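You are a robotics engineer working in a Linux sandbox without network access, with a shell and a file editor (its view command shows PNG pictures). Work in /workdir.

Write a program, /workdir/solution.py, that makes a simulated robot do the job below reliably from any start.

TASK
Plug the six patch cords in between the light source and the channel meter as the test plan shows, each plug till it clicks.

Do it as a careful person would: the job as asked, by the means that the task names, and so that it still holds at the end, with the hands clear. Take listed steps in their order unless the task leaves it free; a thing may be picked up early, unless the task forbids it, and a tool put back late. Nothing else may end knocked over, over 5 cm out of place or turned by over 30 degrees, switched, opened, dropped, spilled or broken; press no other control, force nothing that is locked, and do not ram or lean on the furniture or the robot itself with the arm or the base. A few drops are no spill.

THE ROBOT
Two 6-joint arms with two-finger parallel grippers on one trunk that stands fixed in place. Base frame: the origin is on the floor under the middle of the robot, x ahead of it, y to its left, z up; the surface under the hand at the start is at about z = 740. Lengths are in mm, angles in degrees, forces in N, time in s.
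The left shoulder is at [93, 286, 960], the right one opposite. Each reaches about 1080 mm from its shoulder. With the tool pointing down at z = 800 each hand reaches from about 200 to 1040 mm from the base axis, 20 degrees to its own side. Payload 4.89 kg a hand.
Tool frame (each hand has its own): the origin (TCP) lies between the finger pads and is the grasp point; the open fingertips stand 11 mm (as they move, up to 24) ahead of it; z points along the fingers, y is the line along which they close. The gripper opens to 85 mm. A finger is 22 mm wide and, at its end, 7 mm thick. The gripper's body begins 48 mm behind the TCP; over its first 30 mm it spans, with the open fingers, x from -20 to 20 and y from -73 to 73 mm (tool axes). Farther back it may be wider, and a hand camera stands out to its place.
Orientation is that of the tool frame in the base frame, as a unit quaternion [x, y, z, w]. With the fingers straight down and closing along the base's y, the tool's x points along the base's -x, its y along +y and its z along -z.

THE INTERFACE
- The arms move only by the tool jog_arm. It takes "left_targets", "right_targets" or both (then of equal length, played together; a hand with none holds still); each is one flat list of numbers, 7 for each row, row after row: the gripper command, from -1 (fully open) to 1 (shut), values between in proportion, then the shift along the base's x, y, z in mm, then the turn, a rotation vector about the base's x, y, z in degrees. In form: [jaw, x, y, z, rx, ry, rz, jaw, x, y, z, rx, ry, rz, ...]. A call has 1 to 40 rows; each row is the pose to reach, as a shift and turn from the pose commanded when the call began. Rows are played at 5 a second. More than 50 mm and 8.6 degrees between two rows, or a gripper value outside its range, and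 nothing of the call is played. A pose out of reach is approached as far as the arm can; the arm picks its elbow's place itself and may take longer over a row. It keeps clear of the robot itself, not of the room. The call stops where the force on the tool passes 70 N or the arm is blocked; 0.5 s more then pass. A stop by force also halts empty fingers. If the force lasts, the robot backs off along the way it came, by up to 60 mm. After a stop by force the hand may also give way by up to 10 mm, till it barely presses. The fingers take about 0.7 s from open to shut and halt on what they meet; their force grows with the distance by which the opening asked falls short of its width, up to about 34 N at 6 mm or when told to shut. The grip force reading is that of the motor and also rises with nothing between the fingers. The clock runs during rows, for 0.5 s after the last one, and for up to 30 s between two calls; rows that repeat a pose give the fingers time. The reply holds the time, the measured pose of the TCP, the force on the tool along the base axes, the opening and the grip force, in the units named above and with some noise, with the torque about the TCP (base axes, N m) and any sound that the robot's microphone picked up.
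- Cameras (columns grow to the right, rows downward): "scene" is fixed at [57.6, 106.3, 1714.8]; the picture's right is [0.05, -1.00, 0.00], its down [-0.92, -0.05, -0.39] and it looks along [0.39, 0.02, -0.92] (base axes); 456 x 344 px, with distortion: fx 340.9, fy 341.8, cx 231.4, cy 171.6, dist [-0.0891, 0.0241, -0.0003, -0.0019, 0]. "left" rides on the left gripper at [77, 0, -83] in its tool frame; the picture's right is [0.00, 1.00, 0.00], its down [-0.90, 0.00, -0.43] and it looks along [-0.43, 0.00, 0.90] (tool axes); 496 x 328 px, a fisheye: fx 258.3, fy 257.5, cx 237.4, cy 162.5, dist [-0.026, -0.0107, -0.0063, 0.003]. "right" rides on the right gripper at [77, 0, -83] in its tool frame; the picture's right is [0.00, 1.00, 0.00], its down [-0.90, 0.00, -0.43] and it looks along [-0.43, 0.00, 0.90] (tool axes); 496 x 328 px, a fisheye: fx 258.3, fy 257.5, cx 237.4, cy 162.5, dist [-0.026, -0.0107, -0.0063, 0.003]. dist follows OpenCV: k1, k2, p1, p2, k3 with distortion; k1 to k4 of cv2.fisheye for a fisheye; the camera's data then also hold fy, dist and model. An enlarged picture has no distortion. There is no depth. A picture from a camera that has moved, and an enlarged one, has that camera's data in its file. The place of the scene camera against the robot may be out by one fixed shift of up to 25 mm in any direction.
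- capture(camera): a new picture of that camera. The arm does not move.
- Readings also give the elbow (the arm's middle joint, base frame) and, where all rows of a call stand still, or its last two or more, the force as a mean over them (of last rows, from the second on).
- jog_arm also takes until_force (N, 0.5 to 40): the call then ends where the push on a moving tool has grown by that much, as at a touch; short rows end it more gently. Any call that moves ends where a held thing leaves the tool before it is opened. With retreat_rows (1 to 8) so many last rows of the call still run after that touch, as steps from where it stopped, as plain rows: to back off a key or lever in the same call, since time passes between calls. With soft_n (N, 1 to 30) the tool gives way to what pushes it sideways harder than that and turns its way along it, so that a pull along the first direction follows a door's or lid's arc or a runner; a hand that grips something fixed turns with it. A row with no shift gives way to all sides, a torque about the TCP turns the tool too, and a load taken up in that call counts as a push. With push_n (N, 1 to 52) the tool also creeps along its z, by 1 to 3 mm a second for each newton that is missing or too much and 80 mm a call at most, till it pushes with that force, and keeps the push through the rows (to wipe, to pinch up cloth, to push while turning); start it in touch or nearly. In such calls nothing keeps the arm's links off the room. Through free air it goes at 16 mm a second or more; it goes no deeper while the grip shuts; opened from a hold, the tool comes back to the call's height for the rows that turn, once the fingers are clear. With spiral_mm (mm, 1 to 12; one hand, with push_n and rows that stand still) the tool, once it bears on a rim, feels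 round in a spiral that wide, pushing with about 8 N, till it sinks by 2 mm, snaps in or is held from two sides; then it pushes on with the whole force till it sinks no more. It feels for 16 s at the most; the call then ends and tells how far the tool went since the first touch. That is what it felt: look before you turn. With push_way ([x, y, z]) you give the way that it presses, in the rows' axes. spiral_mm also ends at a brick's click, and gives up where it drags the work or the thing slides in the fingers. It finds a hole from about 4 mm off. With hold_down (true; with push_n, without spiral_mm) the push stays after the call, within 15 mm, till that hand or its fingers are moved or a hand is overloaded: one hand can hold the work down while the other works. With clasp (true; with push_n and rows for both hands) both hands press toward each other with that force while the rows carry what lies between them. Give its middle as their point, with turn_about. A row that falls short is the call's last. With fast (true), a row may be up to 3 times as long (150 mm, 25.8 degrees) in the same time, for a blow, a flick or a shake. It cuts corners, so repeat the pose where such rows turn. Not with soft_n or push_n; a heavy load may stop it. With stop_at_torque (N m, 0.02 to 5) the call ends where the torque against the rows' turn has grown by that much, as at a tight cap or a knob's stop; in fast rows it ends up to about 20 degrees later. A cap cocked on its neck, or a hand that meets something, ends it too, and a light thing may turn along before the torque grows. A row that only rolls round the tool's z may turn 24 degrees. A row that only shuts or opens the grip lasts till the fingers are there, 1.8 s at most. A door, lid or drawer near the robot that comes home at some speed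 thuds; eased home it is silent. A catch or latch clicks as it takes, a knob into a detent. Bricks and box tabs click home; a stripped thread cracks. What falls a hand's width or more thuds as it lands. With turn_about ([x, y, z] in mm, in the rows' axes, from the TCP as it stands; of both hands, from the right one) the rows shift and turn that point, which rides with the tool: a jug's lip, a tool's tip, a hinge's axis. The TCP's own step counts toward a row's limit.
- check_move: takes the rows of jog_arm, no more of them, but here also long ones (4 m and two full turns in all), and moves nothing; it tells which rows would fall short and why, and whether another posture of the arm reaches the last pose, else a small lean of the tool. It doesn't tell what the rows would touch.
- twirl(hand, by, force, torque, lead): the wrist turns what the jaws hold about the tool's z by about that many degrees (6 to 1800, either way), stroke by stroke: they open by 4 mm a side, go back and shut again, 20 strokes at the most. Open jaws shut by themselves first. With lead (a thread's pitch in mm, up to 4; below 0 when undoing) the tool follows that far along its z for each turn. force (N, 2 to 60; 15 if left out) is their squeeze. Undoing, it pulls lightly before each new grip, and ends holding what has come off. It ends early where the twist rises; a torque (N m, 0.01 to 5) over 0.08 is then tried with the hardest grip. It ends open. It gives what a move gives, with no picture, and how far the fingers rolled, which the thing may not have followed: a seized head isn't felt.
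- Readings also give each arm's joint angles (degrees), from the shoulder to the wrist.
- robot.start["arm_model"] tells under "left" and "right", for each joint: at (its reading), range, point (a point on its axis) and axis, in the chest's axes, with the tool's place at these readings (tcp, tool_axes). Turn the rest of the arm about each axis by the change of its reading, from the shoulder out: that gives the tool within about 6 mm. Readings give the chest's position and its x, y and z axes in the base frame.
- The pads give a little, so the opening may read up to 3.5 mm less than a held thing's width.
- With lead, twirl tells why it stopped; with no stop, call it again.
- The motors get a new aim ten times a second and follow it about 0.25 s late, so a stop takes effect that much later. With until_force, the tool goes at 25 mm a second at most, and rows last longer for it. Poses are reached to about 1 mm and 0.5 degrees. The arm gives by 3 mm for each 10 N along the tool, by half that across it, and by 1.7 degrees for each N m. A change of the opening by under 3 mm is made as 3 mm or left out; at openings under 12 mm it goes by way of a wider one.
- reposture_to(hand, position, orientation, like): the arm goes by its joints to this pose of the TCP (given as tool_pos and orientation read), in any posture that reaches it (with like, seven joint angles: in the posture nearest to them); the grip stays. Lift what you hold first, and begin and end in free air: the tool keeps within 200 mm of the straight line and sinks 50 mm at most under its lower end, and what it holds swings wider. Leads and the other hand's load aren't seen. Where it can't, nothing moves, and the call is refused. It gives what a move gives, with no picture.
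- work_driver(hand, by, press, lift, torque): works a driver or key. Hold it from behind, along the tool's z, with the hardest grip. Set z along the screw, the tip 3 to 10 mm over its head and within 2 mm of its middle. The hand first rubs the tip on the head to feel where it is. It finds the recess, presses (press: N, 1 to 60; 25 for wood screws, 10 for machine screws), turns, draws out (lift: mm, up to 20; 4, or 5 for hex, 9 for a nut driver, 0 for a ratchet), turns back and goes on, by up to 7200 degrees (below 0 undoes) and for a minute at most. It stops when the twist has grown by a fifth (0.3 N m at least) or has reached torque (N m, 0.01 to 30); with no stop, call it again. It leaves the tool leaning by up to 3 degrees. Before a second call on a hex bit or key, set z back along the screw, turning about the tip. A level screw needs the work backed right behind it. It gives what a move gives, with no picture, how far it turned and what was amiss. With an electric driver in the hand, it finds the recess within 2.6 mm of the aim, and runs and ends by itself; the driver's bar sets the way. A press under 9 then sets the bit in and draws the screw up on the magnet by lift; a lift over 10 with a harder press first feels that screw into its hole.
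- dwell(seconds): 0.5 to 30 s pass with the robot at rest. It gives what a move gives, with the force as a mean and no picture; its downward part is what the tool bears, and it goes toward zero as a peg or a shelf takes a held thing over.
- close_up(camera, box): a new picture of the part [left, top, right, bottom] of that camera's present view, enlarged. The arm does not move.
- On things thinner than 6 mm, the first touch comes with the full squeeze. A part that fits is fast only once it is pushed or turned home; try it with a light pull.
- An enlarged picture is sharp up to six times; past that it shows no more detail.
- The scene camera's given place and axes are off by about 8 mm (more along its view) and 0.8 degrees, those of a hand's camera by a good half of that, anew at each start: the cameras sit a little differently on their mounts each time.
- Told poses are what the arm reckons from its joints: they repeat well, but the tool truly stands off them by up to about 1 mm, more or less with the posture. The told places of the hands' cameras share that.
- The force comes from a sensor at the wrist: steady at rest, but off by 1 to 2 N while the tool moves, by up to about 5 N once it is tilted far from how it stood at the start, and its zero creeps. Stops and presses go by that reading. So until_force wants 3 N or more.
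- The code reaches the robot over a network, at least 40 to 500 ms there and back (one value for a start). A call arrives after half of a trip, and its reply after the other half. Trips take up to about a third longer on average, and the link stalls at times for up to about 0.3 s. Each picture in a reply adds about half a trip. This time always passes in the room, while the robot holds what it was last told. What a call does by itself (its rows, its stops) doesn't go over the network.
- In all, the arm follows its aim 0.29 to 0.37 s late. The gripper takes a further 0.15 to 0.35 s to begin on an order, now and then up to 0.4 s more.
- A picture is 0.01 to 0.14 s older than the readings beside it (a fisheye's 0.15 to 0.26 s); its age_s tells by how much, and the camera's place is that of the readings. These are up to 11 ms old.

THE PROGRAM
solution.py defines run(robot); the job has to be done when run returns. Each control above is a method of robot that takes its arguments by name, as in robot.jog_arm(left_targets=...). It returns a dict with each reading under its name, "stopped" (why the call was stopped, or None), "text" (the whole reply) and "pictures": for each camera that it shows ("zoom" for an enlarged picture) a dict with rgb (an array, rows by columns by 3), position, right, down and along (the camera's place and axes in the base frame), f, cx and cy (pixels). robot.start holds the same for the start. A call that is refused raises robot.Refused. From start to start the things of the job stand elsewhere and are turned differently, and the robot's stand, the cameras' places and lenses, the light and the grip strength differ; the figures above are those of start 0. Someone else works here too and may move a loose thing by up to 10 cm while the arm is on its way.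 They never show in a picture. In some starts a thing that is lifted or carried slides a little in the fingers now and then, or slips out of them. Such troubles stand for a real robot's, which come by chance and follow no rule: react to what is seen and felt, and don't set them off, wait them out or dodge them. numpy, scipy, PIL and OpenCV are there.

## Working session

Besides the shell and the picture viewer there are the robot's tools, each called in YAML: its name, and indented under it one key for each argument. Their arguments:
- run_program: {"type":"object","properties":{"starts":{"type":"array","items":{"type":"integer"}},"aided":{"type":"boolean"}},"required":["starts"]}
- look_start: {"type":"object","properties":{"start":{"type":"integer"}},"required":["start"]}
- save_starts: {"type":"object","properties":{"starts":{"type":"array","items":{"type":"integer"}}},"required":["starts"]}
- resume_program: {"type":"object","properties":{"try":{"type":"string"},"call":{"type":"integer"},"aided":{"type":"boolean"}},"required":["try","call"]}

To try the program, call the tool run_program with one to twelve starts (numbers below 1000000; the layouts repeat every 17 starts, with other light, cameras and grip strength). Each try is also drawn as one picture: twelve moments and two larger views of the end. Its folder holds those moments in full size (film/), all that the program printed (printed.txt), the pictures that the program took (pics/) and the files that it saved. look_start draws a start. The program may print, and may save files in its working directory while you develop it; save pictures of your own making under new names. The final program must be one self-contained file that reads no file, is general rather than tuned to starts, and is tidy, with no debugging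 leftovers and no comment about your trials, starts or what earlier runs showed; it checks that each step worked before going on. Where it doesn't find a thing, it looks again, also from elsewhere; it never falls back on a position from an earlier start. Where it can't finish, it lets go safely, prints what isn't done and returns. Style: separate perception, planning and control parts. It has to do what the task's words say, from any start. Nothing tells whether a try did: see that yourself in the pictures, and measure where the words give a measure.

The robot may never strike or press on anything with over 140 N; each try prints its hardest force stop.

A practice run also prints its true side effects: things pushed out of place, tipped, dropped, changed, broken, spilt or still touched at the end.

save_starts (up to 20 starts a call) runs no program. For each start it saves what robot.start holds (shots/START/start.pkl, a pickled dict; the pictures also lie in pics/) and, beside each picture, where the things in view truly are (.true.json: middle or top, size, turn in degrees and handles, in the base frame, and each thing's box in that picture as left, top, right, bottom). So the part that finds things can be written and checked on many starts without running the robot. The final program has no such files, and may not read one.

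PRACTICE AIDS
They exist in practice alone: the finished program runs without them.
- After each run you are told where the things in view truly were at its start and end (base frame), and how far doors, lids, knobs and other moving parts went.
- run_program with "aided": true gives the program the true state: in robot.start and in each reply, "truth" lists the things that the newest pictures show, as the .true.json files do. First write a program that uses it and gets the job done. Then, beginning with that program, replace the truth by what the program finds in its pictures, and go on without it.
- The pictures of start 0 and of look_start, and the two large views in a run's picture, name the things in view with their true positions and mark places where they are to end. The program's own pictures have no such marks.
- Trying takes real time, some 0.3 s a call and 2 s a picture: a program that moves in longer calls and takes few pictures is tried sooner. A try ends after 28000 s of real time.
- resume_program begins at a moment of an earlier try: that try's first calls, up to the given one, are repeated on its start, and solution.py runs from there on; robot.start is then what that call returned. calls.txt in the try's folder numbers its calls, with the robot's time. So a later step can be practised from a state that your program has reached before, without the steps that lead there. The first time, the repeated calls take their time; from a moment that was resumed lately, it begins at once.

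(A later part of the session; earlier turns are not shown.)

View /workdir/runs/021_start64/film.png

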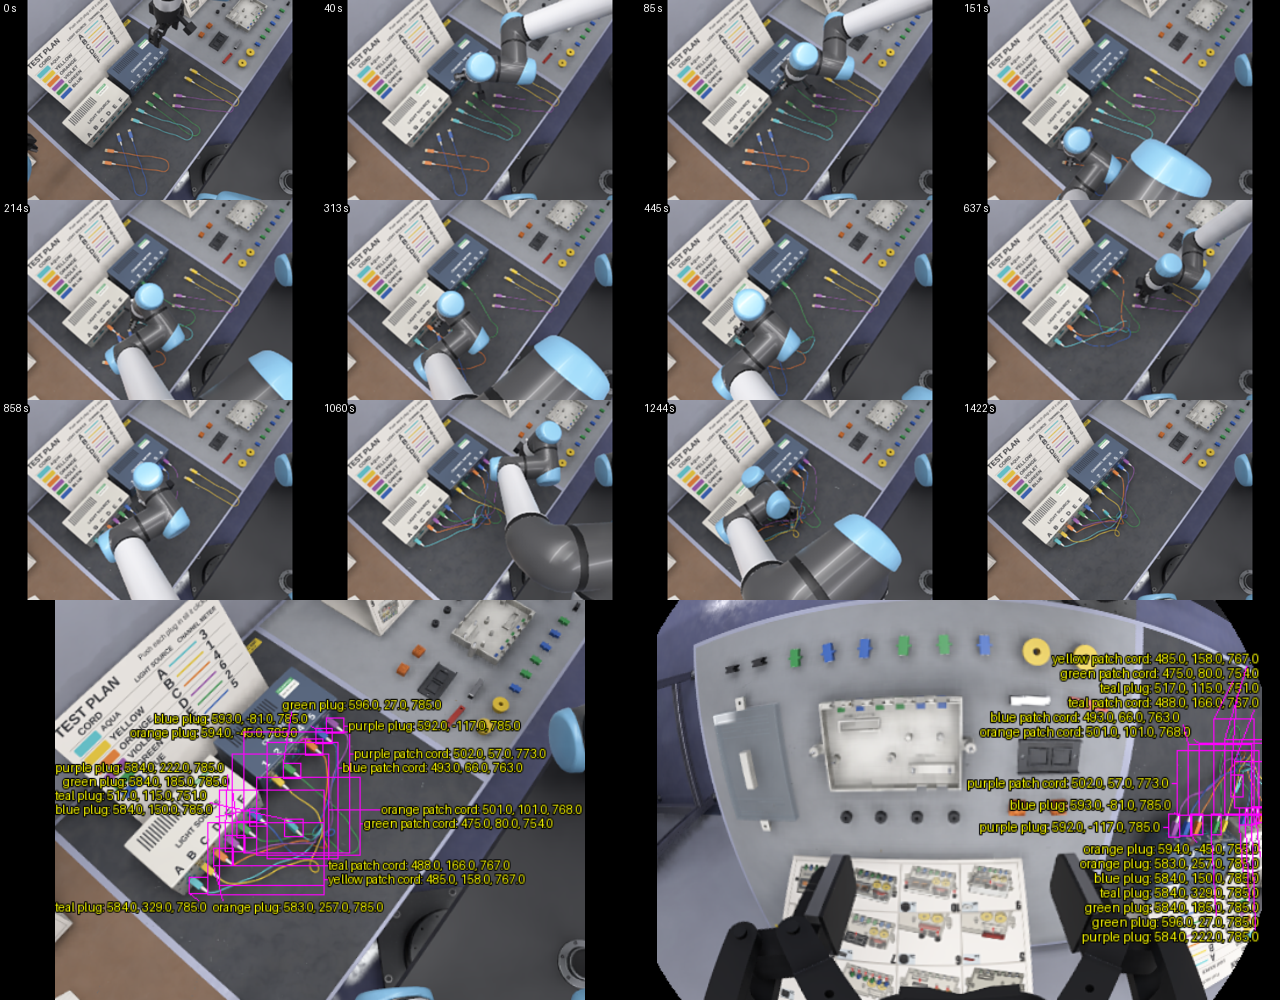

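```bash
cd /workdir && cat src/h_plan.py
```

```text
# ----------------------------------------------------------------------------------------------
# Planning: the hand and the scene
# ----------------------------------------------------------------------------------------------
FINGER_REACH, FINGER_HALF_WIDTH, FINGER_THICKNESS = 23.8, 11.0, 7.0
WORK_OPENING, TIGHT_OPENING = 22.0, 18.0
TILTS, MOST_YAW = (15.0, 9.0, 22.0, 27.0), 115.0
GRIP_CLEARANCE, COMB_CLEARANCE, HOVER_HEIGHT = 0.9, 4.5, 60.0
CASE = grid([0, CASE_DEPTH], [-CASE_WIDTH / 2, CASE_WIDTH / 2], [-SOCKET_HEIGHT, CASE_HEIGHT - SOCKET_HEIGHT])
PLUG_HULL = slab([BOOT_END, TIP_LENGTH], BODY_HALF)


def tool_axes(yaw, tilt, roll=0.0):
    """Fingers down and leaning `tilt` forward along the heading `yaw`; the camera is behind them."""
    return turn("ZYX", [yaw, -tilt, roll]) @ np.diag([-1.0, 1.0, -1.0])


def leaning(tool, axes):
    """The tool turned about its fingertips to other axes."""
    return Pose(tool([0, 0, FINGER_REACH]) - axes[:, 2] * FINGER_REACH, axes)


def grip_at(point, axes, clearance=GRIP_CLEARANCE, depth=4.0):
    """The tool pose whose fingers reach `depth` past a point, or less where they come too near the bench."""
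    lowest = abs(axes[2, 0]) * FINGER_HALF_WIDTH + abs(axes[2, 1]) * (TIGHT_OPENING / 2 + FINGER_THICKNESS)
    room = (point[2] - lowest - BENCH_Z - clearance) / -axes[2, 2]
    return Pose(point + axes[:, 2] * (min(depth, room) - FINGER_REACH), axes)


@cache
def hand_points(opening):
    """Points that fill the fingers, their links, the gripper's body and the camera, in tool axes."""
    half = opening / 2
    layers = [(FINGER_REACH, 10, FINGER_HALF_WIDTH, half + FINGER_THICKNESS, 4), (10, -15, 12, half + 17, 6),
              (-15, -35, 20, half + 32, 10), (-35, -78, 20, 68, 12), (-78, -160, 45, 60, 15)]
    parts = [grid(span(-x, x, step), span(-y, y, step), span(back, front, step)) for front, back, x, y, step in layers]
    return np.vstack(parts + [grid(span(50, 100, 15), span(-45, 45, 15), span(-110, -65, 15))])


@dataclass
class Grip:
    """Where the tool takes a thing, and how wide the fingers are open on the way there."""
    pose: Pose
    opening: float
    crowded: bool = False
    skew: float = 0.0

    @property
    def hover(self):
        return self.pose.shifted(UP * HOVER_HEIGHT)


@dataclass
class Scene:
    """What is known of the bench. A socket is a pair: the panel's index and the place in its row."""
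    panels: list = field(default_factory=list)
    plan: dict = field(default_factory=dict)
    plugged: set = field(default_factory=set)
    loose: list = field(default_factory=list)
    mistaken: list = field(default_factory=list)
    pinched: list = field(default_factory=list)
    chart: Chart = None

    @property
    def middle(self):
        return np.mean([panel.p for panel in self.panels], axis=0)

    def seat(self, socket):
        return self.panels[socket[0]].nudged([0, SOCKET_Y[socket[1]], 0])

    def sockets(self, colour):
        return [socket for socket in sorted(self.plan) if self.plan[socket] == colour]

    def waiting(self, colour):
        return [socket for socket in self.sockets(colour) if socket not in self.plugged]

    def anchor(self, colour):
        """The pose of a cord's plugged end, if it has one."""
        return next((self.seat(socket) for socket in self.sockets(colour) if socket in self.plugged), None)

    def others(self, plug):
        return [other for other in self.loose if plug is None or other.colour != plug.colour
                or np.linalg.norm(other.middle - plug.middle) > 11.0]

    def other_end(self, plug):
        """The pose of the plug at the other end of the cord, if it is known."""
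        return next((other.pose for other in self.others(plug) if other.colour == plug.colour), self.anchor(plug.colour))

    def cases(self):
        return [panel(CASE) for panel in self.panels]

    def seated(self):
        return [self.seat(socket)(part) for socket in self.plugged for part in (BODY, BOOT)]

    def collides(self, tool, opening, loose=()):
        """Whether the hand, come down from above to this pose, meets an instrument or a plug."""
        points = tool(hand_points(opening))
        things = [(panel, CASE, 3.0) for panel in self.panels]
        things += [(self.seat(socket), part, 1.5) for socket in self.plugged for part in (BODY, BOOT)]
        things += [(plug.pose, part, 0.3) for plug in loose for part in (TIPS, BODY, BOOT)]
        for pose, corners, margin in things:
            local = level_pose(*pose.p, pose.yaw).inverse(points)
            if np.any(np.all(local < corners.max(axis=0) + margin, axis=1)
                      & np.all(local[:, :2] > corners.min(axis=0)[:2] - margin, axis=1)):
                return True
        return points[:, 2].min() < BENCH_Z - 1.5

    def room(self, points):
        """How far points lie in front of the nearer of the two panels."""
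        return np.min([-panel.inverse(points)[..., 0] for panel in self.panels], axis=0)


# ----------------------------------------------------------------------------------------------
# Planning: which plug goes where, and in what order
# ----------------------------------------------------------------------------------------------
def cord_line(one, other):
    """Roughly how a cord comes to lie between two plug poses: a V whose legs leave them straight."""
    roots = [pose([BOOT_END - 35, 0, 0])[:2] for pose in (one, other)]
    chord = roots[1] - roots[0]
    width = np.linalg.norm(chord) + 1e-6
    back = np.array([-abs(chord[1]), chord[0] * np.sign(chord[1])]) / width
    apex = (roots[0] + roots[1]) / 2 + back * np.sqrt(max((CORD_LENGTH - 90) ** 2 - width ** 2, 0)) / 2
    corners = [one.p[:2], roots[0], apex, roots[1], other.p[:2]]
    return np.vstack([np.linspace(a, b, 30) for a, b in zip(corners, corners[1:])])


def crossing(start, goal, other_end):
    """From 0 to 1: how surely a plug that is brought from `start` to `goal` passes its cord's other end."""
    return ramp((goal[..., 1] - other_end[1]) * np.sign(start[1] - other_end[1]), 25.0, -10.0)


def entanglement(chart, plugs):
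    """For each two loose plugs, from 0 to 1: how surely lifting the first drags the second, whose cord lies on top."""
    legs = [chart.trace_from(plug.colour, plug.pose, 210.0)[:, :2] for plug in plugs]
    crossings = cache(chart.crossings)

    def nearness(leg, points):
        apart = np.linalg.norm(leg - points[:, None, :2], axis=-1)
        return (apart.min(axis=1) < 7.0) * ramp(apart.argmin(axis=1) * chart.STRIDE, 250.0, 50.0)

    drags = np.zeros((len(plugs), len(plugs)))
    for (i, lower), (j, upper) in itertools.permutations(enumerate(plugs), 2):
        if lower.colour != upper.colour:
            points = crossings(upper.colour, lower.colour)
            drags[i, j] = np.sort(nearness(legs[i], points) * np.maximum(nearness(legs[j], points), 0.35))[-2:].sum() / 2
    return drags


def choose_task(scene, hindrance):
    """The plug and socket to do next: the first step of the cheapest order.

    It costs to take a plug that is covered or hemmed in by then, to pull its cord from under a loose one, to strain
    the cord, and to cross it over its own loose end, which would twist that onto its edge.
    """
    plugs, drags = scene.loose, entanglement(scene.chart, scene.loose).tolist()
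    spots = np.reshape([plug.pose([PLUG_MIDDLE, [BOOT_END - 15, 0, 0]])[:, :2] for plug in plugs], (-1, 2, 2))

    @cache
    def covering(socket, end):
        """How much each plug is covered by the cord from a socket to another, or to the loose plug of that index."""
        line = (cord_line(scene.seat(socket), scene.seat(end)) if end in scene.plan
                else cord_line(scene.seat(socket), plugs[end].pose)[:60])
        cover = ramp(np.linalg.norm(line[:, None, None] - spots, axis=-1).min(axis=0), 36.0, 16.0) @ [0.7, 0.3]
        return cover * [plug.colour != scene.plan[socket] for plug in plugs] * (1.0 if end in scene.plan else 1.4)

    @cache
    def hemming(socket):
        taken = replace(scene, plugged=scene.plugged | {socket}, loose=[])
        return np.array([np.linalg.norm(plug.middle - scene.seat(socket).p) < 130.0 and not insertion_grips(taken, plug, [0])
                         and bool(insertion_grips(scene, plug, [0])) for plug in plugs])

    @cache
    def own_cost(index, socket, partner):
        start, goal = plugs[index].middle, scene.seat(socket).p
        if partner is None:
            other = next(other for other in scene.sockets(scene.plan[socket]) if other != socket)
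            return 0.3 * crossing(start, goal, scene.seat(other).p)
        strain = ramp(np.linalg.norm(goal - plugs[partner].middle), 260.0, 400.0)
        return 1.5 * strain + 2.5 * crossing(start, goal, plugs[partner].pose.p) + 3.0 * hemming(socket)[partner]

    def options(left, waiting):
        """The steps (plug's index, socket, whole cost, own cost) that are open in a state."""
        cover, hemmed, begun = np.zeros(len(plugs)), np.zeros(len(plugs), bool), 0
        ends = {colour: [i for i in left if plugs[i].colour == colour] for colour in HUES}
        for colour, pair in pairs.items():
            taken = [socket for socket in pair if socket not in waiting]
            begun += len(taken) == 1
            if taken and len(taken + ends[colour]) > 1:
                cover += covering(*(taken + ends[colour])[:2])
            for socket in taken:
                hemmed |= hemming(socket)
        burden = (cover + 0.5 * cover ** 2 + 3.0 * hemmed + 0.1 * begun).tolist()
        for index in left:
            partner = next((j for j in ends[plugs[index].colour] if j != index), None)
            for socket in waiting.intersection(pairs[plugs[index].colour]):
                own = own_cost(index, socket, partner)
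                yield index, socket, own + burden[index] + 2.5 * sum(drags[index][j] for j in left), own

    @cache
    def least_cost(left, waiting):
        steps = list(options(left, waiting))
        steps = [option for option in steps if option[3] < 2.5] or steps
        return min((cost + least_cost(left - {i}, waiting - {socket}) for i, socket, cost, _ in steps), default=0.0)

    pairs = {colour: scene.sockets(colour) for colour in HUES}
    left, waiting = frozenset(range(len(plugs))), frozenset(scene.plan) - scene.plugged
    tasks = [(cost + least_cost(left - {i}, waiting - {socket}) + hindrance(plugs[i], socket), plugs[i], socket)
             for i, socket, cost, _ in options(left, waiting)]
    dbg("costs", " ".join(f"{p.colour[:2]}{p.middle[1]:.0f}>{s[0]}{s[1]}:{c:.2f}" for c, p, s in sorted(tasks, key=lambda t: t[0])[:6]), "drags", " ".join(f"{plugs[i].colour[:2]}{plugs[i].middle[1]:.0f}<{plugs[j].colour[:2]}{plugs[j].middle[1]:.0f}:{drags[i][j]:.1f}" for i in left for j in left if drags[i][j] > 0.1))  #DBG
    return min(tasks, key=lambda task: task[0])[1:] if tasks else (None, None)


# ----------------------------------------------------------------------------------------------
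# Planning: grips, ways in, and places to lay a plug down
# ----------------------------------------------------------------------------------------------
def plug_grips(scene, plug, attitudes, skew=0.0):
    """Those of the grips (yaw, tilt, roll) on a plug's body for which there is room; clear of loose plugs first."""
    poses = [grip_at(plug.middle, tool_axes(yaw + skew, tilt, roll)) for yaw, tilt, roll in attitudes
             if abs(yaw + skew) <= MOST_YAW]
    grips = [Grip(pose, opening, scene.collides(pose, opening, scene.others(plug)), skew)
             for opening in np.array([WORK_OPENING, TIGHT_OPENING]) + 0.42 * abs(skew)
             for pose in poses if not scene.collides(pose, opening)]
    return sorted(grips, key=lambda grip: grip.crowded)


def insertion_grips(scene, plug, skews=(0, 17, -17)):
    """The grips that an insertion needs: on the narrow sides, with the camera on the cord's side.

    Where there is no room for a square one, the fingers come askew and turn the plug as they shut.
    """
    if plug.on_edge:
        return []
    pitch = np.clip(plug.pose.pitch, -20, 10)
    roll = np.clip(plug.roll - np.clip(plug.roll, -20, 20), -15, 15)
    attitudes = [(plug.pose.yaw, tilt + pitch, roll) for tilt in TILTS]
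    return next(filter(None, (plug_grips(scene, plug, attitudes, skew) for skew in skews)), [])


def shifting_grips(scene, plug):
    """Grips from either end, good enough to lay a plug down elsewhere."""
    yaws = [wrap(plug.pose.yaw + back) for back in (0, 180)]
    return plug_grips(scene, plug, [(yaw, tilt, 0) for yaw in yaws for tilt in (5, 15, 30, -15)])


def finger_zone(opening, step):
    """The patch of bench, about a plug's middle, onto which the fingers come down."""
    half = opening / 2 + FINGER_THICKNESS + 1.5
    return grid(span(-15, 14, step), span(-half, half, step))


def plan_approach(scene, view, clutter, plug, grip, attempt):
    """Waypoints (tool pose, opening) to just above a grip, such that no cord gets between the fingers.

    Where cords or plugs are in the way, the fingers come down behind them and comb them off over the tips.
    Or they come down shut beside the cords, skim in over the plug and spread them. Attempts take turns at these.
    """
    frame = level_pose(*plug.middle, plug.pose.yaw + grip.skew)
    upright = grip_at(plug.middle, tool_axes(grip.pose.yaw + 180, 0.0), COMB_CLEARANCE, 1.0)
    skim = grip.pose.at_height(grip_at(plug.middle, grip.pose.R, depth=0.0).p[2] + (12.0 if plug.on_edge else 9.7))

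    def free(offsets, opening):
        places = np.column_stack([frame(offsets)[:, :2], np.full(len(offsets), frame.yaw)])
        zone = placed(finger_zone(opening, 1.5), places, RESTING_Z + 6.0)
        return offsets[view.sample(clutter, zone, outside=1.0).max(axis=1) < 0.5]

    def at(pose, offset, rise=0.0):
        return pose.shifted(frame.R @ offset + UP * rise)

    direct = [(grip.hover, grip.opening)]
    if len(free(np.zeros((1, 3)), grip.opening)) and not grip.crowded:
        return direct
    routes = []
    behind = grid(span(-48, -6, 3), [0], [0])
    for opening, extra in ((grip.opening, 0.0), (0.0, 6.0)):
        for offset in free(behind, opening)[::-2]:
            for pose, slant in ((upright, 0.0), (grip.pose.shifted(UP * (COMB_CLEARANCE - GRIP_CLEARANCE)), 3.0)):
                stops = [(at(pose, offset, HOVER_HEIGHT), opening), (at(pose, offset, 5.0), opening)]
                stops += [(stop, grip.opening) for stop in (at(pose, offset), at(pose, [18, 0, 0]), grip.pose.shifted(UP * 4))]
                routes.append((extra + slant - 0.3 * offset[0] + 60 * (attempt % 2), stops))
    for offset in free(grid(span(-42, 42, 3), span(-42, 42, 3), [0]), 0.0):
        stops = [(at(skim, offset, HOVER_HEIGHT - 10), 0.0), (at(skim, offset), 0.0), (skim, 0.0), (skim, grip.opening)]
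        routes.append((2 * np.hypot(1.5 * offset[0], offset[1]) + 8 + 100 * grip.crowded, stops))
    for _, route in sorted(routes, key=lambda route: route[0])[:80]:
        if not any(scene.collides(*stop, scene.others(plug) if k < 3 else ()) for k, stop in enumerate(route)):
            return route
    return direct


def is_crossed(view, clutter, plug):
    """Whether a cord lies across a plug, or may hang in the air above its tips."""
    top = plug.pose(grid(span(-BODY_LENGTH, TIP_LENGTH + 3, 1.0), span(-9, 9, 1.0), [BODY_HALF[1]]))
    air = plug.pose(grid(span(0, TIP_LENGTH + 3, 1.0), span(-7, 7, 1.0), [0]))[:, None] + np.outer([25, 50], UP)
    return bool(np.any(view.sample(clutter, np.vstack([top, *air])) > 0.5))


def landing_costs(scene, places, but):
    """How ill each (x, y, yaw) suits as a new place for a plug's middle: cords, instruments and edges count."""
    taken = np.max(list(scene.chart.layers.values()), axis=0)
    if but is not None:
        taken = taken * (np.linalg.norm(scene.chart.cells[..., :2] - but.middle[:2], axis=-1) > 18.0)
    crowd = scene.chart.read(taken, placed(grid(span(-30, 30, 3), span(-27, 27, 3)), places, BENCH_Z)).mean(axis=1)
    middles = placed(np.zeros((1, 2)), places, BENCH_Z)[:, 0]
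    room = scene.room(middles)
    return (12 * crowd + 4 * ramp(room, 85, 40) + 3 * ramp(room, 150, 260) + 3 * ramp(middles[:, 0], 420, 330)
            + 4 * ramp(np.abs(middles[:, 1] - scene.middle[1]), 300, 360) + 2 * ramp(np.abs(wrap(places[:, 2])), 30, 130))


def plan_landings(scene, plug, held, rolls):
    """Tool poses, best first, that lay a plug down in the open, with its cord in a wide and untwisted bend."""
    yaw = np.sign(plug.pose.yaw) * (180.0 - MOST_YAW) if held.R[0, 0] > 0 else 0.0
    places = grid(span(-300, -40, 10), span(-380, 380, 10), [yaw]) + [*scene.middle[:2], 0]
    moved = np.linalg.norm(places[:, :2] - plug.middle[:2], axis=1)
    costs = landing_costs(scene, places, plug) + moved / 300 + ramp(moved, 70, 40)
    end = scene.other_end(plug)
    if end is not None:
        width = 200.0 if scene.anchor(plug.colour) else 60.0
        costs += 1.5 * ramp(np.abs(places[:, 1] - end.p[1]), width, 0) + 0.7 * crossing(plug.middle, places, end.p)
        costs += 6 * ramp(np.linalg.norm(places[:, :2] - end.p[:2], axis=1), 290, 380)
    for roll in rolls:
        for x, y, _ in places[np.argsort(costs)[:60:3]]:
            tool = level_pose(x, y, RESTING_Z, yaw).nudged(-PLUG_MIDDLE, [roll, 0, 0]) @ held.inverse
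            tool = tool.shifted(UP * max(BENCH_Z + 0.5 - tool(hand_points(WORK_OPENING))[:, 2].min(), 0.0))
            if not scene.collides(tool, WORK_OPENING, scene.others(plug)):
                yield tool


def cord_places(scene, colour, plug):
    """Places (x, y, yaw away from the plug) to pinch the cord of a plug that may be unseen, and their distances from it."""
    chart, anchor = scene.chart, scene.anchor(colour)
    if plug is not None:
        places = chart.trace_from(colour, plug.pose, 250.0)
    elif anchor is not None:
        places = chart.trace_from(colour, anchor, CORD_LENGTH)[:int(150 / chart.STRIDE):-1] + [0, 0, 180]
    else:
        places = chart.trace(colour, [*chart.bight(colour), 90.0], CORD_LENGTH / 2)[::-1] + [0, 0, 180]
    stretch = placed(grid(span(-9, 9, 3), [0]), places, BENCH_Z)
    seen = chart.read(ndimage.maximum_filter(chart.layers[colour], 2), stretch).mean(axis=1) > 0.6
    if plug is not None:
        places[0], seen[0] = [*plug.pose([BOOT_END + 2, 0, 0])[:2], plug.pose.yaw + 180], True
    return places[seen], np.flatnonzero(seen) * chart.STRIDE


def cord_grip(scene, place, plug):
    """A grip on a cord that lies at a place (x, y, yaw), as square to it as there is room for; or None."""
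    point, yaw = np.append(place[:2], BENCH_Z + 1.5), (place[2] + 90) % 180 - 90
    for skew, tilt in itertools.product((0, 20, -20, 40, -40), (0, 12, 25)):
        grip = Grip(grip_at(point, tool_axes(yaw + skew, tilt), -1.0), 16.0 + 0.42 * abs(skew), skew=skew)
        if not scene.collides(grip.pose, grip.opening, scene.others(plug)):
            return grip
    return None


def stray_strands(scene, colour, place, grip):
    """From 0 to 1: how surely a pinch takes in more than the one strand. Cords arch high behind plugged ends."""
    zone = placed(finger_zone(grip.opening, 1.5), place[None] + [0, 0, grip.skew], BENCH_Z)[0]
    aside = np.abs(level_pose(*place[:2], BENCH_Z, place[2]).inverse(zone)[:, 1]) > 8.0
    seen = [scene.chart.read(layer, zone[aside] if name == colour else zone).max() for name, layer in scene.chart.layers.items()]
    arches = [scene.seat(socket)(grid(span(-115, -40, 5), [0], [-SOCKET_HEIGHT])) for socket in scene.plugged]
    return max(seen + [ramp(np.linalg.norm(arch[:, None] - zone, axis=-1).min(), 10, 2) for arch in arches])


def plan_drags(scene, colour, plug):
    """Ways to draw a plug into the open by its cord, best first: the grip on the cord and the shift."""
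    anchor = scene.anchor(colour)
    pulls = grid(np.arange(-180, 180, 15), [40, 60, 80, 100, 125, 150])
    shifts = np.array([heading(yaw) * length for yaw, length in pulls])
    drags = []
    for place, length in zip(*cord_places(scene, colour, plug)):
        point, grip = np.append(place[:2], BENCH_Z + 1.5), cord_grip(scene, place, plug)
        if grip is None:
            continue
        awkward = 3 * stray_strands(scene, colour, place, grip) + abs(grip.skew) / 60 + length / 50
        awkward += sum(2 * ramp(np.linalg.norm(grip.pose.p - tried), 30, 10) for tried in scene.pinched)
        # The plug follows the fingers on a leash, and turns toward them as it goes.
        middle = plug.middle if plug is not None else point - heading(place[2]) * length
        leash = middle - (point + shifts)
        distance = np.linalg.norm(leash[:, :2], axis=1)
        ends = point + shifts + leash * np.minimum((length + 27) / distance, 1.0)[:, None]
        costs = landing_costs(scene, np.column_stack([ends[:, :2], np.degrees(np.arctan2(leash[:, 1], leash[:, 0]))]), plug)
        costs += 3 * ramp(distance - length - 27, 35, 0) + 3 * ramp(np.abs(wrap(pulls[:, 0] - place[2])), 50, 120)
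        costs += 9 * (scene.room(point + shifts) < 75) + 9 * (scene.room(point + shifts) > 290) + pulls[:, 1] / 200
        if anchor is not None:
            costs += 9 * (np.linalg.norm(point + shifts - anchor([BOOT_END, 0, 0]), axis=1) > CORD_LENGTH - length - 50)
        drags.append((costs.min() + awkward, grip, shifts[np.argmin(costs)]))
    return [(grip, shift) for _, grip, shift in sorted(drags, key=lambda drag: drag[0])]
```

```bash
cd /workdir && cat src/n_look.py src/m_arm.py; cat dev/ov.py
```

```text
# ----------------------------------------------------------------------------------------------
# Control: looking round
# ----------------------------------------------------------------------------------------------
BENCH_MIDDLE = np.array([590.0, 30.0, SOCKET_Z])
SOCKET_ROW = grid([-8, 8], [-112, 112], [-15, 30])
AROUND_PLUG = grid([-55, 25], [-20, 20], [0])


def find_panels(arm):
    """Where the two socket rows are, the left one first."""
    for ahead, yaw, dip, distance in [(0, 0, 48, 400), (0, 0, 35, 400), (80, 12, 42, 420), (-60, -12, 55, 420)]:
        middle = BENCH_MIDDLE + [ahead, 0, 0]
        arm.travel(arm.viewpoint(middle, yaw, dip, distance, 5), FULL_OPENING)
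        arm.gains = arm.look(middle + grid([-220, -120], [-120, 120], [-SOCKET_HEIGHT])).gains_from_mat()
        views = [arm.look(middle + grid([-130, 130], [y - 140, y + 140], [0])) for y in (-260, 0, 260)]
        rows = find_rows(views, middle, (150, 320), span(-18, 18, 1.5), 2)
        dbg("rows", *[a for pose, scores in rows for a in (pose.p, pose.yaw, scores)])  #DBG
        if all(np.median(scores) > 0.15 for _, scores in rows):
            return sorted((pose for pose, _ in rows), key=lambda pose: -pose.p[1])
    raise Setback("the two instruments were not found")


def study_panel(arm, panel):
    """Calibrate the arm's camera on a panel. Returns the panel's exact pose and its labels."""
    views = []
    for yaw, dip, distance in [(0, 62, 230), (35, 45, 230), (20, 28, 240), (-20, 28, 240), (-35, 45, 230), (0, 40, 200)]:
        pose = arm.viewpoint(panel.p, panel.yaw + yaw, dip, distance, 4)
        if views:
            require(arm.move(pose, rest=1) or not arm.stopped, "the arm was stopped on its way")
        else:
            arm.travel(pose, FULL_OPENING)
            arm.gains = arm.look(panel(grid([-85, -25], [-50, 50], [-SOCKET_HEIGHT]))).gains_from_mat()
            dbg("gains", arm.side, arm.gains)  #DBG
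        views.append(arm.look(panel(SOCKET_ROW)))
    found = calibrate(views, panel)
    require(found is not None, "the camera could not be calibrated")
    arm.mount, panel = found
    last = View(views[-1].picture, arm.mount)
    panel, share = refine_panel([last], panel, [0.5, 0.5, 0, 0, 0, 0.2], reaches=(1.0,))
    dbg("cal", arm.side, arm.mount.p, euler(arm.mount), panel.p, panel.yaw, share)  #DBG
    require(share > 0.4, "the instrument has moved")
    return panel, read_labels(last, panel)


def read_card(arm, middle, labels):
    centre = middle + CARD_PLACE + [20, 0, 35]
    for aside, dip, distance in [(0, 28, 440), (0, 35, 520), (-80, 22, 460), (80, 22, 460)]:
        arm.travel(arm.viewpoint(centre + [0, aside, 0], 0, dip, distance, 10), FULL_OPENING)
        plan = read_plan(arm.look(centre + grid([0], [aside - 240, aside + 240], [-130, 130])), middle, labels)
        if plan:
            return plan
    raise Setback("the test plan could not be read")


def locate_panel(arm, scene, index, hiding=()):
    """Measure a panel anew from where the arm is. Returns how far it has moved."""
    old = scene.panels[index]
    hiding = [*hiding, *scene.seated()]
    slack = [3, 3, 0, 0, 0, 2]
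    view = arm.look(old(grid([-8, 8], [-108, 108], [-14, 14])))
    near, _ = find_rows([view], old.p, (8, 8), old.yaw + span(-4, 4, 1))[0]
    panel, share = max((refine_panel([view], guess, slack, hiding) for guess in (old, near)), key=lambda fit: fit[1])
    if share < 0.4 or not row_ends(view, panel, unseen=1.0):
        view = arm.look(old(grid([-110, 110], [-220, 220], [0])))
        far, _ = find_rows([view], old.p, (110, 110), old.yaw + span(-30, 30, 1.5))[0]
        view = arm.look(far(SOCKET_ROW))
        panel, share = refine_panel([view], far, slack)
        dbg("far panel", index, (old.inverse @ panel).p, panel.yaw - old.yaw, share)  #DBG
        require(share > 0.3 and row_ends(view, panel, unseen=0.0), "an instrument is not where it was")
    dbg("panel", index, (old.inverse @ panel).p, panel.yaw - old.yaw, share)  #DBG
    scene.panels[index] = panel
    return np.linalg.norm(panel(SOCKET_ROW) - old(SOCKET_ROW), axis=1).max()


def plugs_in(view, mask, colour):
    plugs = find_plugs(view, colour, mask)
    for plug in plugs:
        zone = plug.pose(PLUG_MIDDLE + np.pad(finger_zone(WORK_OPENING, 1.5), ((0, 0), (0, 1))))
        plug.cluttered = view.sample(clutter_layer(view, plug, mask, 3.0), zone).mean() > 0.02
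    return plugs


def look_over_bench(arm, scene):
    """Find the loose plugs and chart the cords. For a plug that is missing, look again from other places."""
    middle = np.array([scene.middle[0] - 105, scene.middle[1], BENCH_Z])
    way = 1 if arm.pose.p[1] > middle[1] else -1
    views, masks, found = [], [], []

    def credible(plug):
        doubted = any(other.colour == plug.colour and np.linalg.norm(other.middle - plug.middle) < 15 for other in scene.mistaken)
        return plug.score > (0.7 if doubted else 0.45) and abs(plug.middle[1] - middle[1]) < 410.0

    for y, dip in [(250, 84), (0, 84), (-250, 84), (-150, 68), (150, 68)]:
        arm.travel(arm.viewpoint(middle + [0, way * y, 0], 0, dip, 520, 14), FULL_OPENING)
        views.append(arm.look(middle + grid([-215, 215], [way * y - 200, way * y + 200], [0]), 0))
        masks.append(views[-1].clear_of(scene.cases() + scene.seated(), 2))
        found += [plug for colour in HUES if scene.waiting(colour) for plug in plugs_in(views[-1], masks[-1], colour)]
        plugs = list(filter(credible, distinct(found)))
        scene.loose = [plug for colour in HUES for plug in [p for p in plugs if p.colour == colour][:len(scene.waiting(colour))]]
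        if len(views) >= 3 and len(scene.loose) == len(scene.plan) - len(scene.plugged):
            break
    scene.chart = Chart(views[:3], masks[:3], middle[:2] - [215, 450], middle[:2] + [215, 450])
    dbg("overview", " ".join(f"{p.colour[:2]}{p.score:.2f}/{p.cluttered:.1f}({p.middle[0]:.0f},{p.middle[1]:.0f},{p.pose.yaw:.0f})" for p in scene.loose), "views", len(views))  #DBG


def look_from_above(arm, scene, plug):
    """A close view from above, and the plug as it shows in it."""
    for yaw, dip in [(0, 84), (np.copysign(30, plug.pose.yaw), 70), (-np.copysign(30, plug.pose.yaw), 66)]:
        arm.travel(arm.viewpoint(plug.middle, -yaw, dip, 240, 14), WORK_OPENING)
        view = arm.look(plug.middle + grid([-65, 65], [-65, 65], [0]))
        for seen in find_plugs(view, plug.colour, view.clear_of(scene.cases() + scene.seated(), 2)):
            if np.linalg.norm(seen.middle - plug.middle) < 20 and seen.score > 0.5:
                dbg("above", seen.middle, euler(seen.pose), seen.score)  #DBG
                return view, seen
    scene.mistaken.append(plug)
    raise Setback("no plug is seen there")


def look_from_behind(arm, scene, above, plug, hover):
    """A second view, from over a grip, tells how the plug lies."""
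    arm.travel(hover)
    seen = measure_lying(above, arm.look(plug.pose(AROUND_PLUG)), plug)
    dbg("behind", seen.middle, euler(seen.pose), seen.score, seen.lies_flat)  #DBG
    if seen.score < 0.3:
        scene.mistaken.append(plug)
        raise Setback("the plug is not where it was seen")
    return seen


def look_at_panel(arm, scene, index, dip=58):
    panel = scene.panels[index]
    arm.travel(arm.viewpoint(panel([-15, 0, 0]), panel.yaw, dip, 230, 6), FULL_OPENING)
    locate_panel(arm, scene, index)


def look_at_seats(arm, scene, index, seated_gap):
    """How far the right plug stands out of each socket of a panel, or None. What is amiss gets a second look."""
    gaps = dict.fromkeys(socket for socket in sorted(scene.plan) if socket[0] == index)
    for dip in (58, 72, 45):
        doubtful = [socket for socket, gap in gaps.items() if gap is None or gap >= seated_gap]
        if dip != 58 and not scene.plugged.intersection(doubtful):
            break
        look_at_panel(arm, scene, index, dip)
        for socket in doubtful:
            seat = scene.seat(socket)
            gap = measure_gap(arm.look(seat(grid([-52, 4], [-12, 12], [-5, 5]))), scene.plan[socket], seat)
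            gaps[socket] = min((value for value in (gap, gaps[socket]) if value is not None), default=None)
    return gaps


# ----------------------------------------------------------------------------------------------
# Control: one arm
# ----------------------------------------------------------------------------------------------
FULL_OPENING = 85.0
CLEAR_Z = BENCH_Z + 150.0


class Setback(Exception):
    """A step did not work out."""


class Stuck(Exception):
    """The hand cannot be got clear."""


def require(condition, trouble):
    if not condition:
        raise Setback(trouble)


class Arm:
    """Keeps track of one arm's commanded and measured state, moves it and takes its pictures."""

    def __init__(self, robot, side):
        self.robot, self.side = robot, side
        self.sounds = ""
        self.note(robot.start)
        self.aim = self.pose
        self.jaw = self.opening
        self.lens = robot.start["pictures"][side]
        self.camera = self.pose.inverse @ View(self.lens).told
        self.mount = IDENTITY
        self.gains = np.ones(3)
        self.sight_error = IDENTITY

    def note(self, reply):
        side = self.side
        self.pose = Pose(np.array(reply[f"{side}_tool_pos"], float),
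                         Rotation.from_quat(reply[f"{side}_orientation"]).as_matrix())
        self.force = np.array(reply.get(f"{side}_mean force", reply[f"{side}_wrist_force"]), float)
        self.opening = float(reply[f"{side}_opening"])
        self.sounds += str(reply.get("heard") or "")
        self.stopped = reply.get("stopped")

    @property
    def is_low(self):
        return self.aim.p[2] < CLEAR_Z - 20.0

    def heard(self, sound):
        """Whether that sound has been picked up since this was last asked."""
        picked_up, self.sounds = sound in self.sounds, self.sounds.replace(sound, "")
        return picked_up

    def rows(self, poses):
        jaw = float(np.clip(1 - 2 * self.jaw / FULL_OPENING, -1, 1))
        return [float(value) for pose in poses for value in
                (jaw, *(pose.p - self.aim.p), *Rotation.from_matrix(pose.R @ self.aim.R.T).as_rotvec(degrees=True))]

    def reaches(self, *targets):
        reply = self.robot.check_move(**{f"{self.side}_targets": self.rows(targets)})
        return "fall short" not in reply["text"]

    def move(self, *targets, step=45.0, rest=0, jaw=None, **options):
        """Go through the poses in straight lines. Returns False if the move was stopped on its way."""
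        if jaw is not None:
            self.jaw = jaw
        poses, last = [], self.aim
        for target in targets or [self.aim]:
            twist = Rotation.from_matrix(target.R @ last.R.T).as_rotvec()
            count = max(1, int(np.ceil(max(np.linalg.norm(target.p - last.p) / step,
                                           np.degrees(np.linalg.norm(twist)) / 8.0))))
            poses += [Pose(last.p + (target.p - last.p) * k / count,
                           Rotation.from_rotvec(twist * k / count).as_matrix() @ last.R) for k in range(1, count + 1)]
            last = target
        poses += [last] * rest
        for first in range(0, len(poses), 40):
            part = poses[first:first + 40]
            self.note(self.robot.jog_arm(**{f"{self.side}_targets": self.rows(part)}, **options))
            if self.stopped:
                self.aim = self.halt_on([self.aim] + part) if "row's line" in self.stopped else self.pose
                break
            self.aim = self.pose if "push_n" in options else part[-1]
        astray = Rotation.from_matrix(self.pose.R @ self.aim.R.T).magnitude()
        if np.linalg.norm(self.pose.p - self.aim.p) > 12.0 or np.degrees(astray) > 4.0:
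            self.aim = self.pose
            return False
        return not self.stopped

    def feel(self, *targets, limit=7.0, step=8.0, rest=0):
        """Like `move`, but slowly, and it ends at a touch or where a cord comes taut."""
        return self.move(*targets, step=step, rest=rest, until_force=limit)

    def settle(self, target):
        """Make up for the little by which the tool has missed a pose."""
        for _ in range(2):
            if np.linalg.norm(target.p - self.pose.p) > 0.25:
                self.move(target @ self.pose.inverse @ self.aim, rest=2)

    def travel(self, target, jaw=None):
        """Go as near to a pose as the arm can: fast at a height that is clear of everything, by feel below it."""
        if self.is_low:
            require(self.feel(self.aim.at_height(CLEAR_Z), step=15.0), "the hand does not come up")
        descends = target.p[2] < CLEAR_Z - 15.0
        self.move(target.at_height(CLEAR_Z) if descends else target, rest=1, jaw=jaw)
        require(not self.stopped, "the arm was stopped on its way")
        self.aim = self.pose
        if descends:
            require(self.feel(target, step=15.0, rest=1), "something is in the hand's way")

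    def grip(self, opening):
        self.move(jaw=opening, rest=2)

    def halt_on(self, poses):
        """After a stop the commanded pose lies on the rows' line, as far along as the tool got."""
        best = self.pose
        nearest = 3.0
        for a, b in zip(poses, poses[1:]):
            line = b.p - a.p
            share = np.clip((self.pose.p - a.p) @ line / max(line @ line, 1e-9), 0, 1)
            distance = np.linalg.norm(a.p + share * line - self.pose.p)
            if distance < nearest:
                nearest = distance
                best = Pose(a.p + share * line, a.R if np.allclose(a.R, b.R) else self.pose.R)
        return best

    def viewpoint(self, target, yaw, dip, distance, raised=0.0):
        """The tool pose whose camera sees `target` from that heading and dip, `raised` above the picture's middle."""
        lean = np.degrees(np.arccos(self.camera.R[2, 2]))
        axes = tool_axes(yaw, 90.0 - dip - lean + raised)
        sight = heading(yaw) * np.cos(np.radians(dip)) - UP * np.sin(np.radians(dip))
        return Pose(np.asarray(target, float) - sight * distance - axes @ (self.camera @ self.mount).p, axes)

    def look(self, points, margin=4):
        """An enlarged picture of the part of the view that holds the points."""
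        lens = View(self.lens)
        pixels = lens.pixels((self.pose @ self.camera @ self.mount).inverse(points))
        low, high = pixels.min(axis=0) - margin, pixels.max(axis=0) + margin
        half = np.minimum(np.maximum((high - low) / 2, 41), lens.size / 2 - 1)
        middle = np.clip((low + high) / 2, half, lens.size - 1 - half)
        box = [int(round(v)) for v in (*(middle - half), *(middle + half))]
        reply = self.robot.close_up(camera=self.side, box=box)
        self.sounds += str(reply.get("heard") or "")
        return View({**reply["pictures"]["zoom"], "gains": self.gains}, self.mount)


import sys; sys.path.insert(0,'/workdir/dev')
def dbg(*a): pass
exec(open('/workdir/dev/lib.py').read())
def nums(s): return [float(x) for x in re.findall(r'-?\d+\.\d+',s)]
run=sys.argv[1]; cols=int(sys.argv[2]); res=float(sys.argv[3]); r=Rec(run); mounts={}; panels=[]
for l in r.log:
    w=l.split()
    if len(w)>2 and w[1]=='cal':
        n=nums(l); mounts[w[2]]=Pose(np.array(n[:3]),turn('ZYX',n[3:6])); panels.append(np.array(n[6:9]))
mid=np.mean(panels,0); ims=[]; labs=[]
want=[int(a) for a in sys.argv[4:]]
for l in r.log:
    if ' overview ' not in l: continue
    i=int(l.split()[0]); nv=int(l.split()[-1])
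    if want and i not in want: continue
    ids=[j for j in r.idx if j<=i][-nv:][:3]
    views=[View(r.pic(j),mounts[r.calls[j-1][1]['camera']]) for j in ids]
    pose=level_pose(mid[0]-110,mid[1],744,0); w,h=int(760/res),int(330/res)
    I,J=np.meshgrid(np.arange(w),np.arange(h)); P=pose(np.stack([(h/2-J)*res,(w/2-I)*res,0*I],-1))
    near=np.argmin([np.where(v.shows(v.project(P),1),np.linalg.norm(P-v.pose.p,axis=-1),1e9) for v in views],0)
    im=np.choose(near[...,None],[ortho(v,pose,w,h,res) for v in views]); ims.append(im); labs.append(str(i))
sheet(ims,'/workdir/v/a.png',cols,1,labs)
```

```bash
cd /workdir && awk '$1>=100 && $1<=220' runs/021_start64/log.txt | cut -c1-220
```

```text
 102 risen [583.50 259.60 1037.30] [0.65 -0.56 -0.87] False
 108 overview or1.00/0.0(505,368,30) ye1.00/0.0(473,-172,6) ye1.00/0.0(468,-124,6) gr1.00/0.0(531,73,2) aq1.00/0.0(530,167,18) aq1.00/0.0(542,122,14) bl1.00/1.0(510,228,-32) bl0.99/1.0(535,270,-30) vi1.00/0.0(457,-37,30)
 108 costs aq167>00:6.90 or368>13:7.00 gr73>04:8.55 aq122>12:9.08 aq167>12:9.40 vi5>03:9.52 drags gr73<aq167:0.2 gr73<aq122:0.4 aq122<gr73:0.5 bl228<or368:0.3 bl270<or368:0.8
 108 ===== aqua (0, 0) try 1
 111 above [531.24 166.60 745.50] [18.00 0.00 0.00] 1.00
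 114 behind [530.24 166.52 745.50] [18.45 0.00 0.00] 0.85 True
 115 route 1 [] grip [-161.55 15.00 -180.00] 22.00
 118 down [0.06 -0.42 -0.34] [0.10 -0.37 0.92] False
 119 closed 13.60
 121 free 0.00 False
 121 gripped [0.00 0.69 -0.00] 0.84 err [1.40 -0.02 -0.98] [0.00 0.41 -0.00]
 122 carried 13.60 [0.27 -0.06 0.46]  None
 123 panel 0 [0.29 -0.48 0.00] -0.02 1.00
 125 inhand [1.36 -0.09 -1.03] [-0.00 -0.36 -0.00] 0.86 slide [0.18 0.03 0.04]
 125 socket [-0.00 0.44 0.34] 0.42
 128 start [-13.41 -0.57 0.15] [-0.08 0.13 -0.24]
 129   push [-6.97 -0.13 0.09] [-3.73 0.14 -0.71]  False
 130   push [1.02 -0.30 0.18] [-15.64 0.51 2.50] snap False
 134 risen [583.90 329.60 1036.50] [0.48 0.01 -0.50] False
 140 overview or1.00/0.0(505,368,30) ye1.00/0.0(472,-172,6) ye1.00/0.0(468,-124,6) gr1.00/0.0(530,73,-4) aq1.00/0.0(543,119,28) bl1.00/1.0(511,229,-32) bl0.99/1.0(535,270,-30) vi1.00/0.0(458,-36,32) vi0.88/1.0(432,5,32) 
 140 costs gr73>04:9.52 or368>13:9.61 aq119>12:10.47 bl229>05:10.85 vi5>03:12.08 vi-36>15:12.60 drags or368<bl229:0.2 or368<bl270:0.1 gr73<aq119:0.9 aq119<gr73:0.7 bl229<or368:0.3 bl229<aq119:0.3 bl270<or368:0.8 bl270<aq
 140 ===== green (0, 4) try 1
 143 above [530.50 72.05 745.50] [-2.00 0.00 0.00] 1.00
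 146 behind [530.82 72.47 745.50] [-2.82 0.00 0.00] 0.72 True
 147 route 1 [] grip [177.18 15.00 180.00] 22.00
 150 down [-0.64 -0.65 -0.04] [0.21 0.07 0.71] False
 151 closed 13.60
 153 free 0.00 False
 153 gripped [0.38 0.95 0.00] 0.84 err [1.33 -0.02 -0.91] [0.00 0.37 0.00]
 154 carried 13.60 [-0.26 0.20 0.26]  None
 155 panel 0 [-0.78 0.24 0.00] 0.01 1.00
 157 inhand [1.90 -0.33 -1.45] [0.00 -0.99 0.00] 0.83 slide [0.02 0.07 0.01]
 157 socket [0.00 -0.15 0.32] 0.42
 160 start [-12.62 0.43 -0.14] [0.12 0.11 0.20]
 161   push [-7.91 0.25 -0.04] [-4.26 -0.43 1.12]  False
 162   push [1.02 -0.04 -0.11] [-13.64 0.89 2.61] snap False
 166 risen [582.40 186.40 1037.50] [0.78 -0.08 -0.29] False
 172 overview or1.00/0.0(506,368,30) ye1.00/0.0(472,-172,4) ye1.00/0.0(468,-124,6) aq1.00/0.0(554,166,-54) bl1.00/1.0(536,270,-30) bl0.89/1.0(511,228,-32) vi1.00/0.0(432,5,32) vi1.00/0.0(458,-36,32) views 3
 172 costs aq166>12:3.07 or368>13:10.49 bl228>14:10.84 vi-36>15:10.99 bl228>05:11.97 ye-124>10:12.84 drags or368<bl270:0.2 or368<bl228:0.5 aq166<bl270:0.3 aq166<bl228:0.3 bl270<or368:0.8 bl270<aq166:0.3 bl228<or368:0.3 b
 172 ===== aqua (1, 2) try 1
 173 drag left [465.02 217.27 762.80] [-120.00 0.00 -180.00] [-88.39 -88.39 0.00]
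 178 pinched 0.00 [0.28 -0.37 1.90] [0.05 0.16 0.46]
 183 risen [382.50 135.30 909.70] [0.71 1.26 -1.24] True
 183 hooked 60.60
 185 risen [398.70 163.20 1037.50] [-0.79 0.06 -0.44] False
 191 overview or1.00/0.0(506,368,30) ye1.00/0.0(473,-172,6) ye1.00/0.0(467,-124,6) aq0.93/1.0(427,179,-48) bl1.00/1.0(511,228,-32) bl0.99/1.0(536,270,-30) vi1.00/0.0(432,5,32) vi1.00/0.0(458,-36,32) views 3
 191 costs aq179>12:7.13 bl228>05:7.58 vi-36>15:7.88 or368>13:8.01 bl228>14:8.36 vi5>03:9.65 drags or368<bl228:0.5 or368<bl270:0.2 aq179<or368:0.2 bl228<aq179:0.3 bl270<or368:0.8
 191 ===== aqua (1, 2) try 2
 194 above [428.64 179.65 745.50] [-46.00 0.00 0.00] 0.96
 197 behind [427.24 179.54 747.10] [-46.51 0.76 -1.20] 0.84 False
 198 route 4 [([-11.0, 18.0, 10.0], 0.0)] grip [133.49 14.24 180.00] 22.00
 205 down [0.38 -0.15 7.23] [-0.30 1.30 2.40] True
 205 SETBACK the fingers do not get down beside the plug
 208 risen [426.90 179.40 1037.80] [0.14 -1.17 -2.14] False
 210 panel 0 [0.36 0.06 0.00] -0.01 0.98
 212 panel 1 [0.07 1.57 0.00] 0.40 1.00
 218 overview or1.00/0.0(505,368,30) ye1.00/0.0(472,-172,6) ye1.00/0.0(467,-124,6) aq0.94/1.0(429,178,-44) bl1.00/0.0(509,229,-30) bl0.98/1.0(536,269,-30) vi1.00/0.0(457,-34,32) vi1.00/0.0(431,7,32) views 3
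 218 costs bl229>05:7.69 aq178>12:7.71 or368>13:7.96 vi-34>15:7.99 bl229>14:8.46 vi7>03:9.79 drags or368<bl229:0.5 or368<bl269:0.2 aq178<or368:0.3 bl229<aq178:0.3 bl269<or368:0.8
 218 ===== blue (0, 5) try 1
```

```bash
cd /workdir && python3 dev/ov.py 021_start64 2 1.0 41 108 140 172 191 218 250 386
```

```text
(no output)
```

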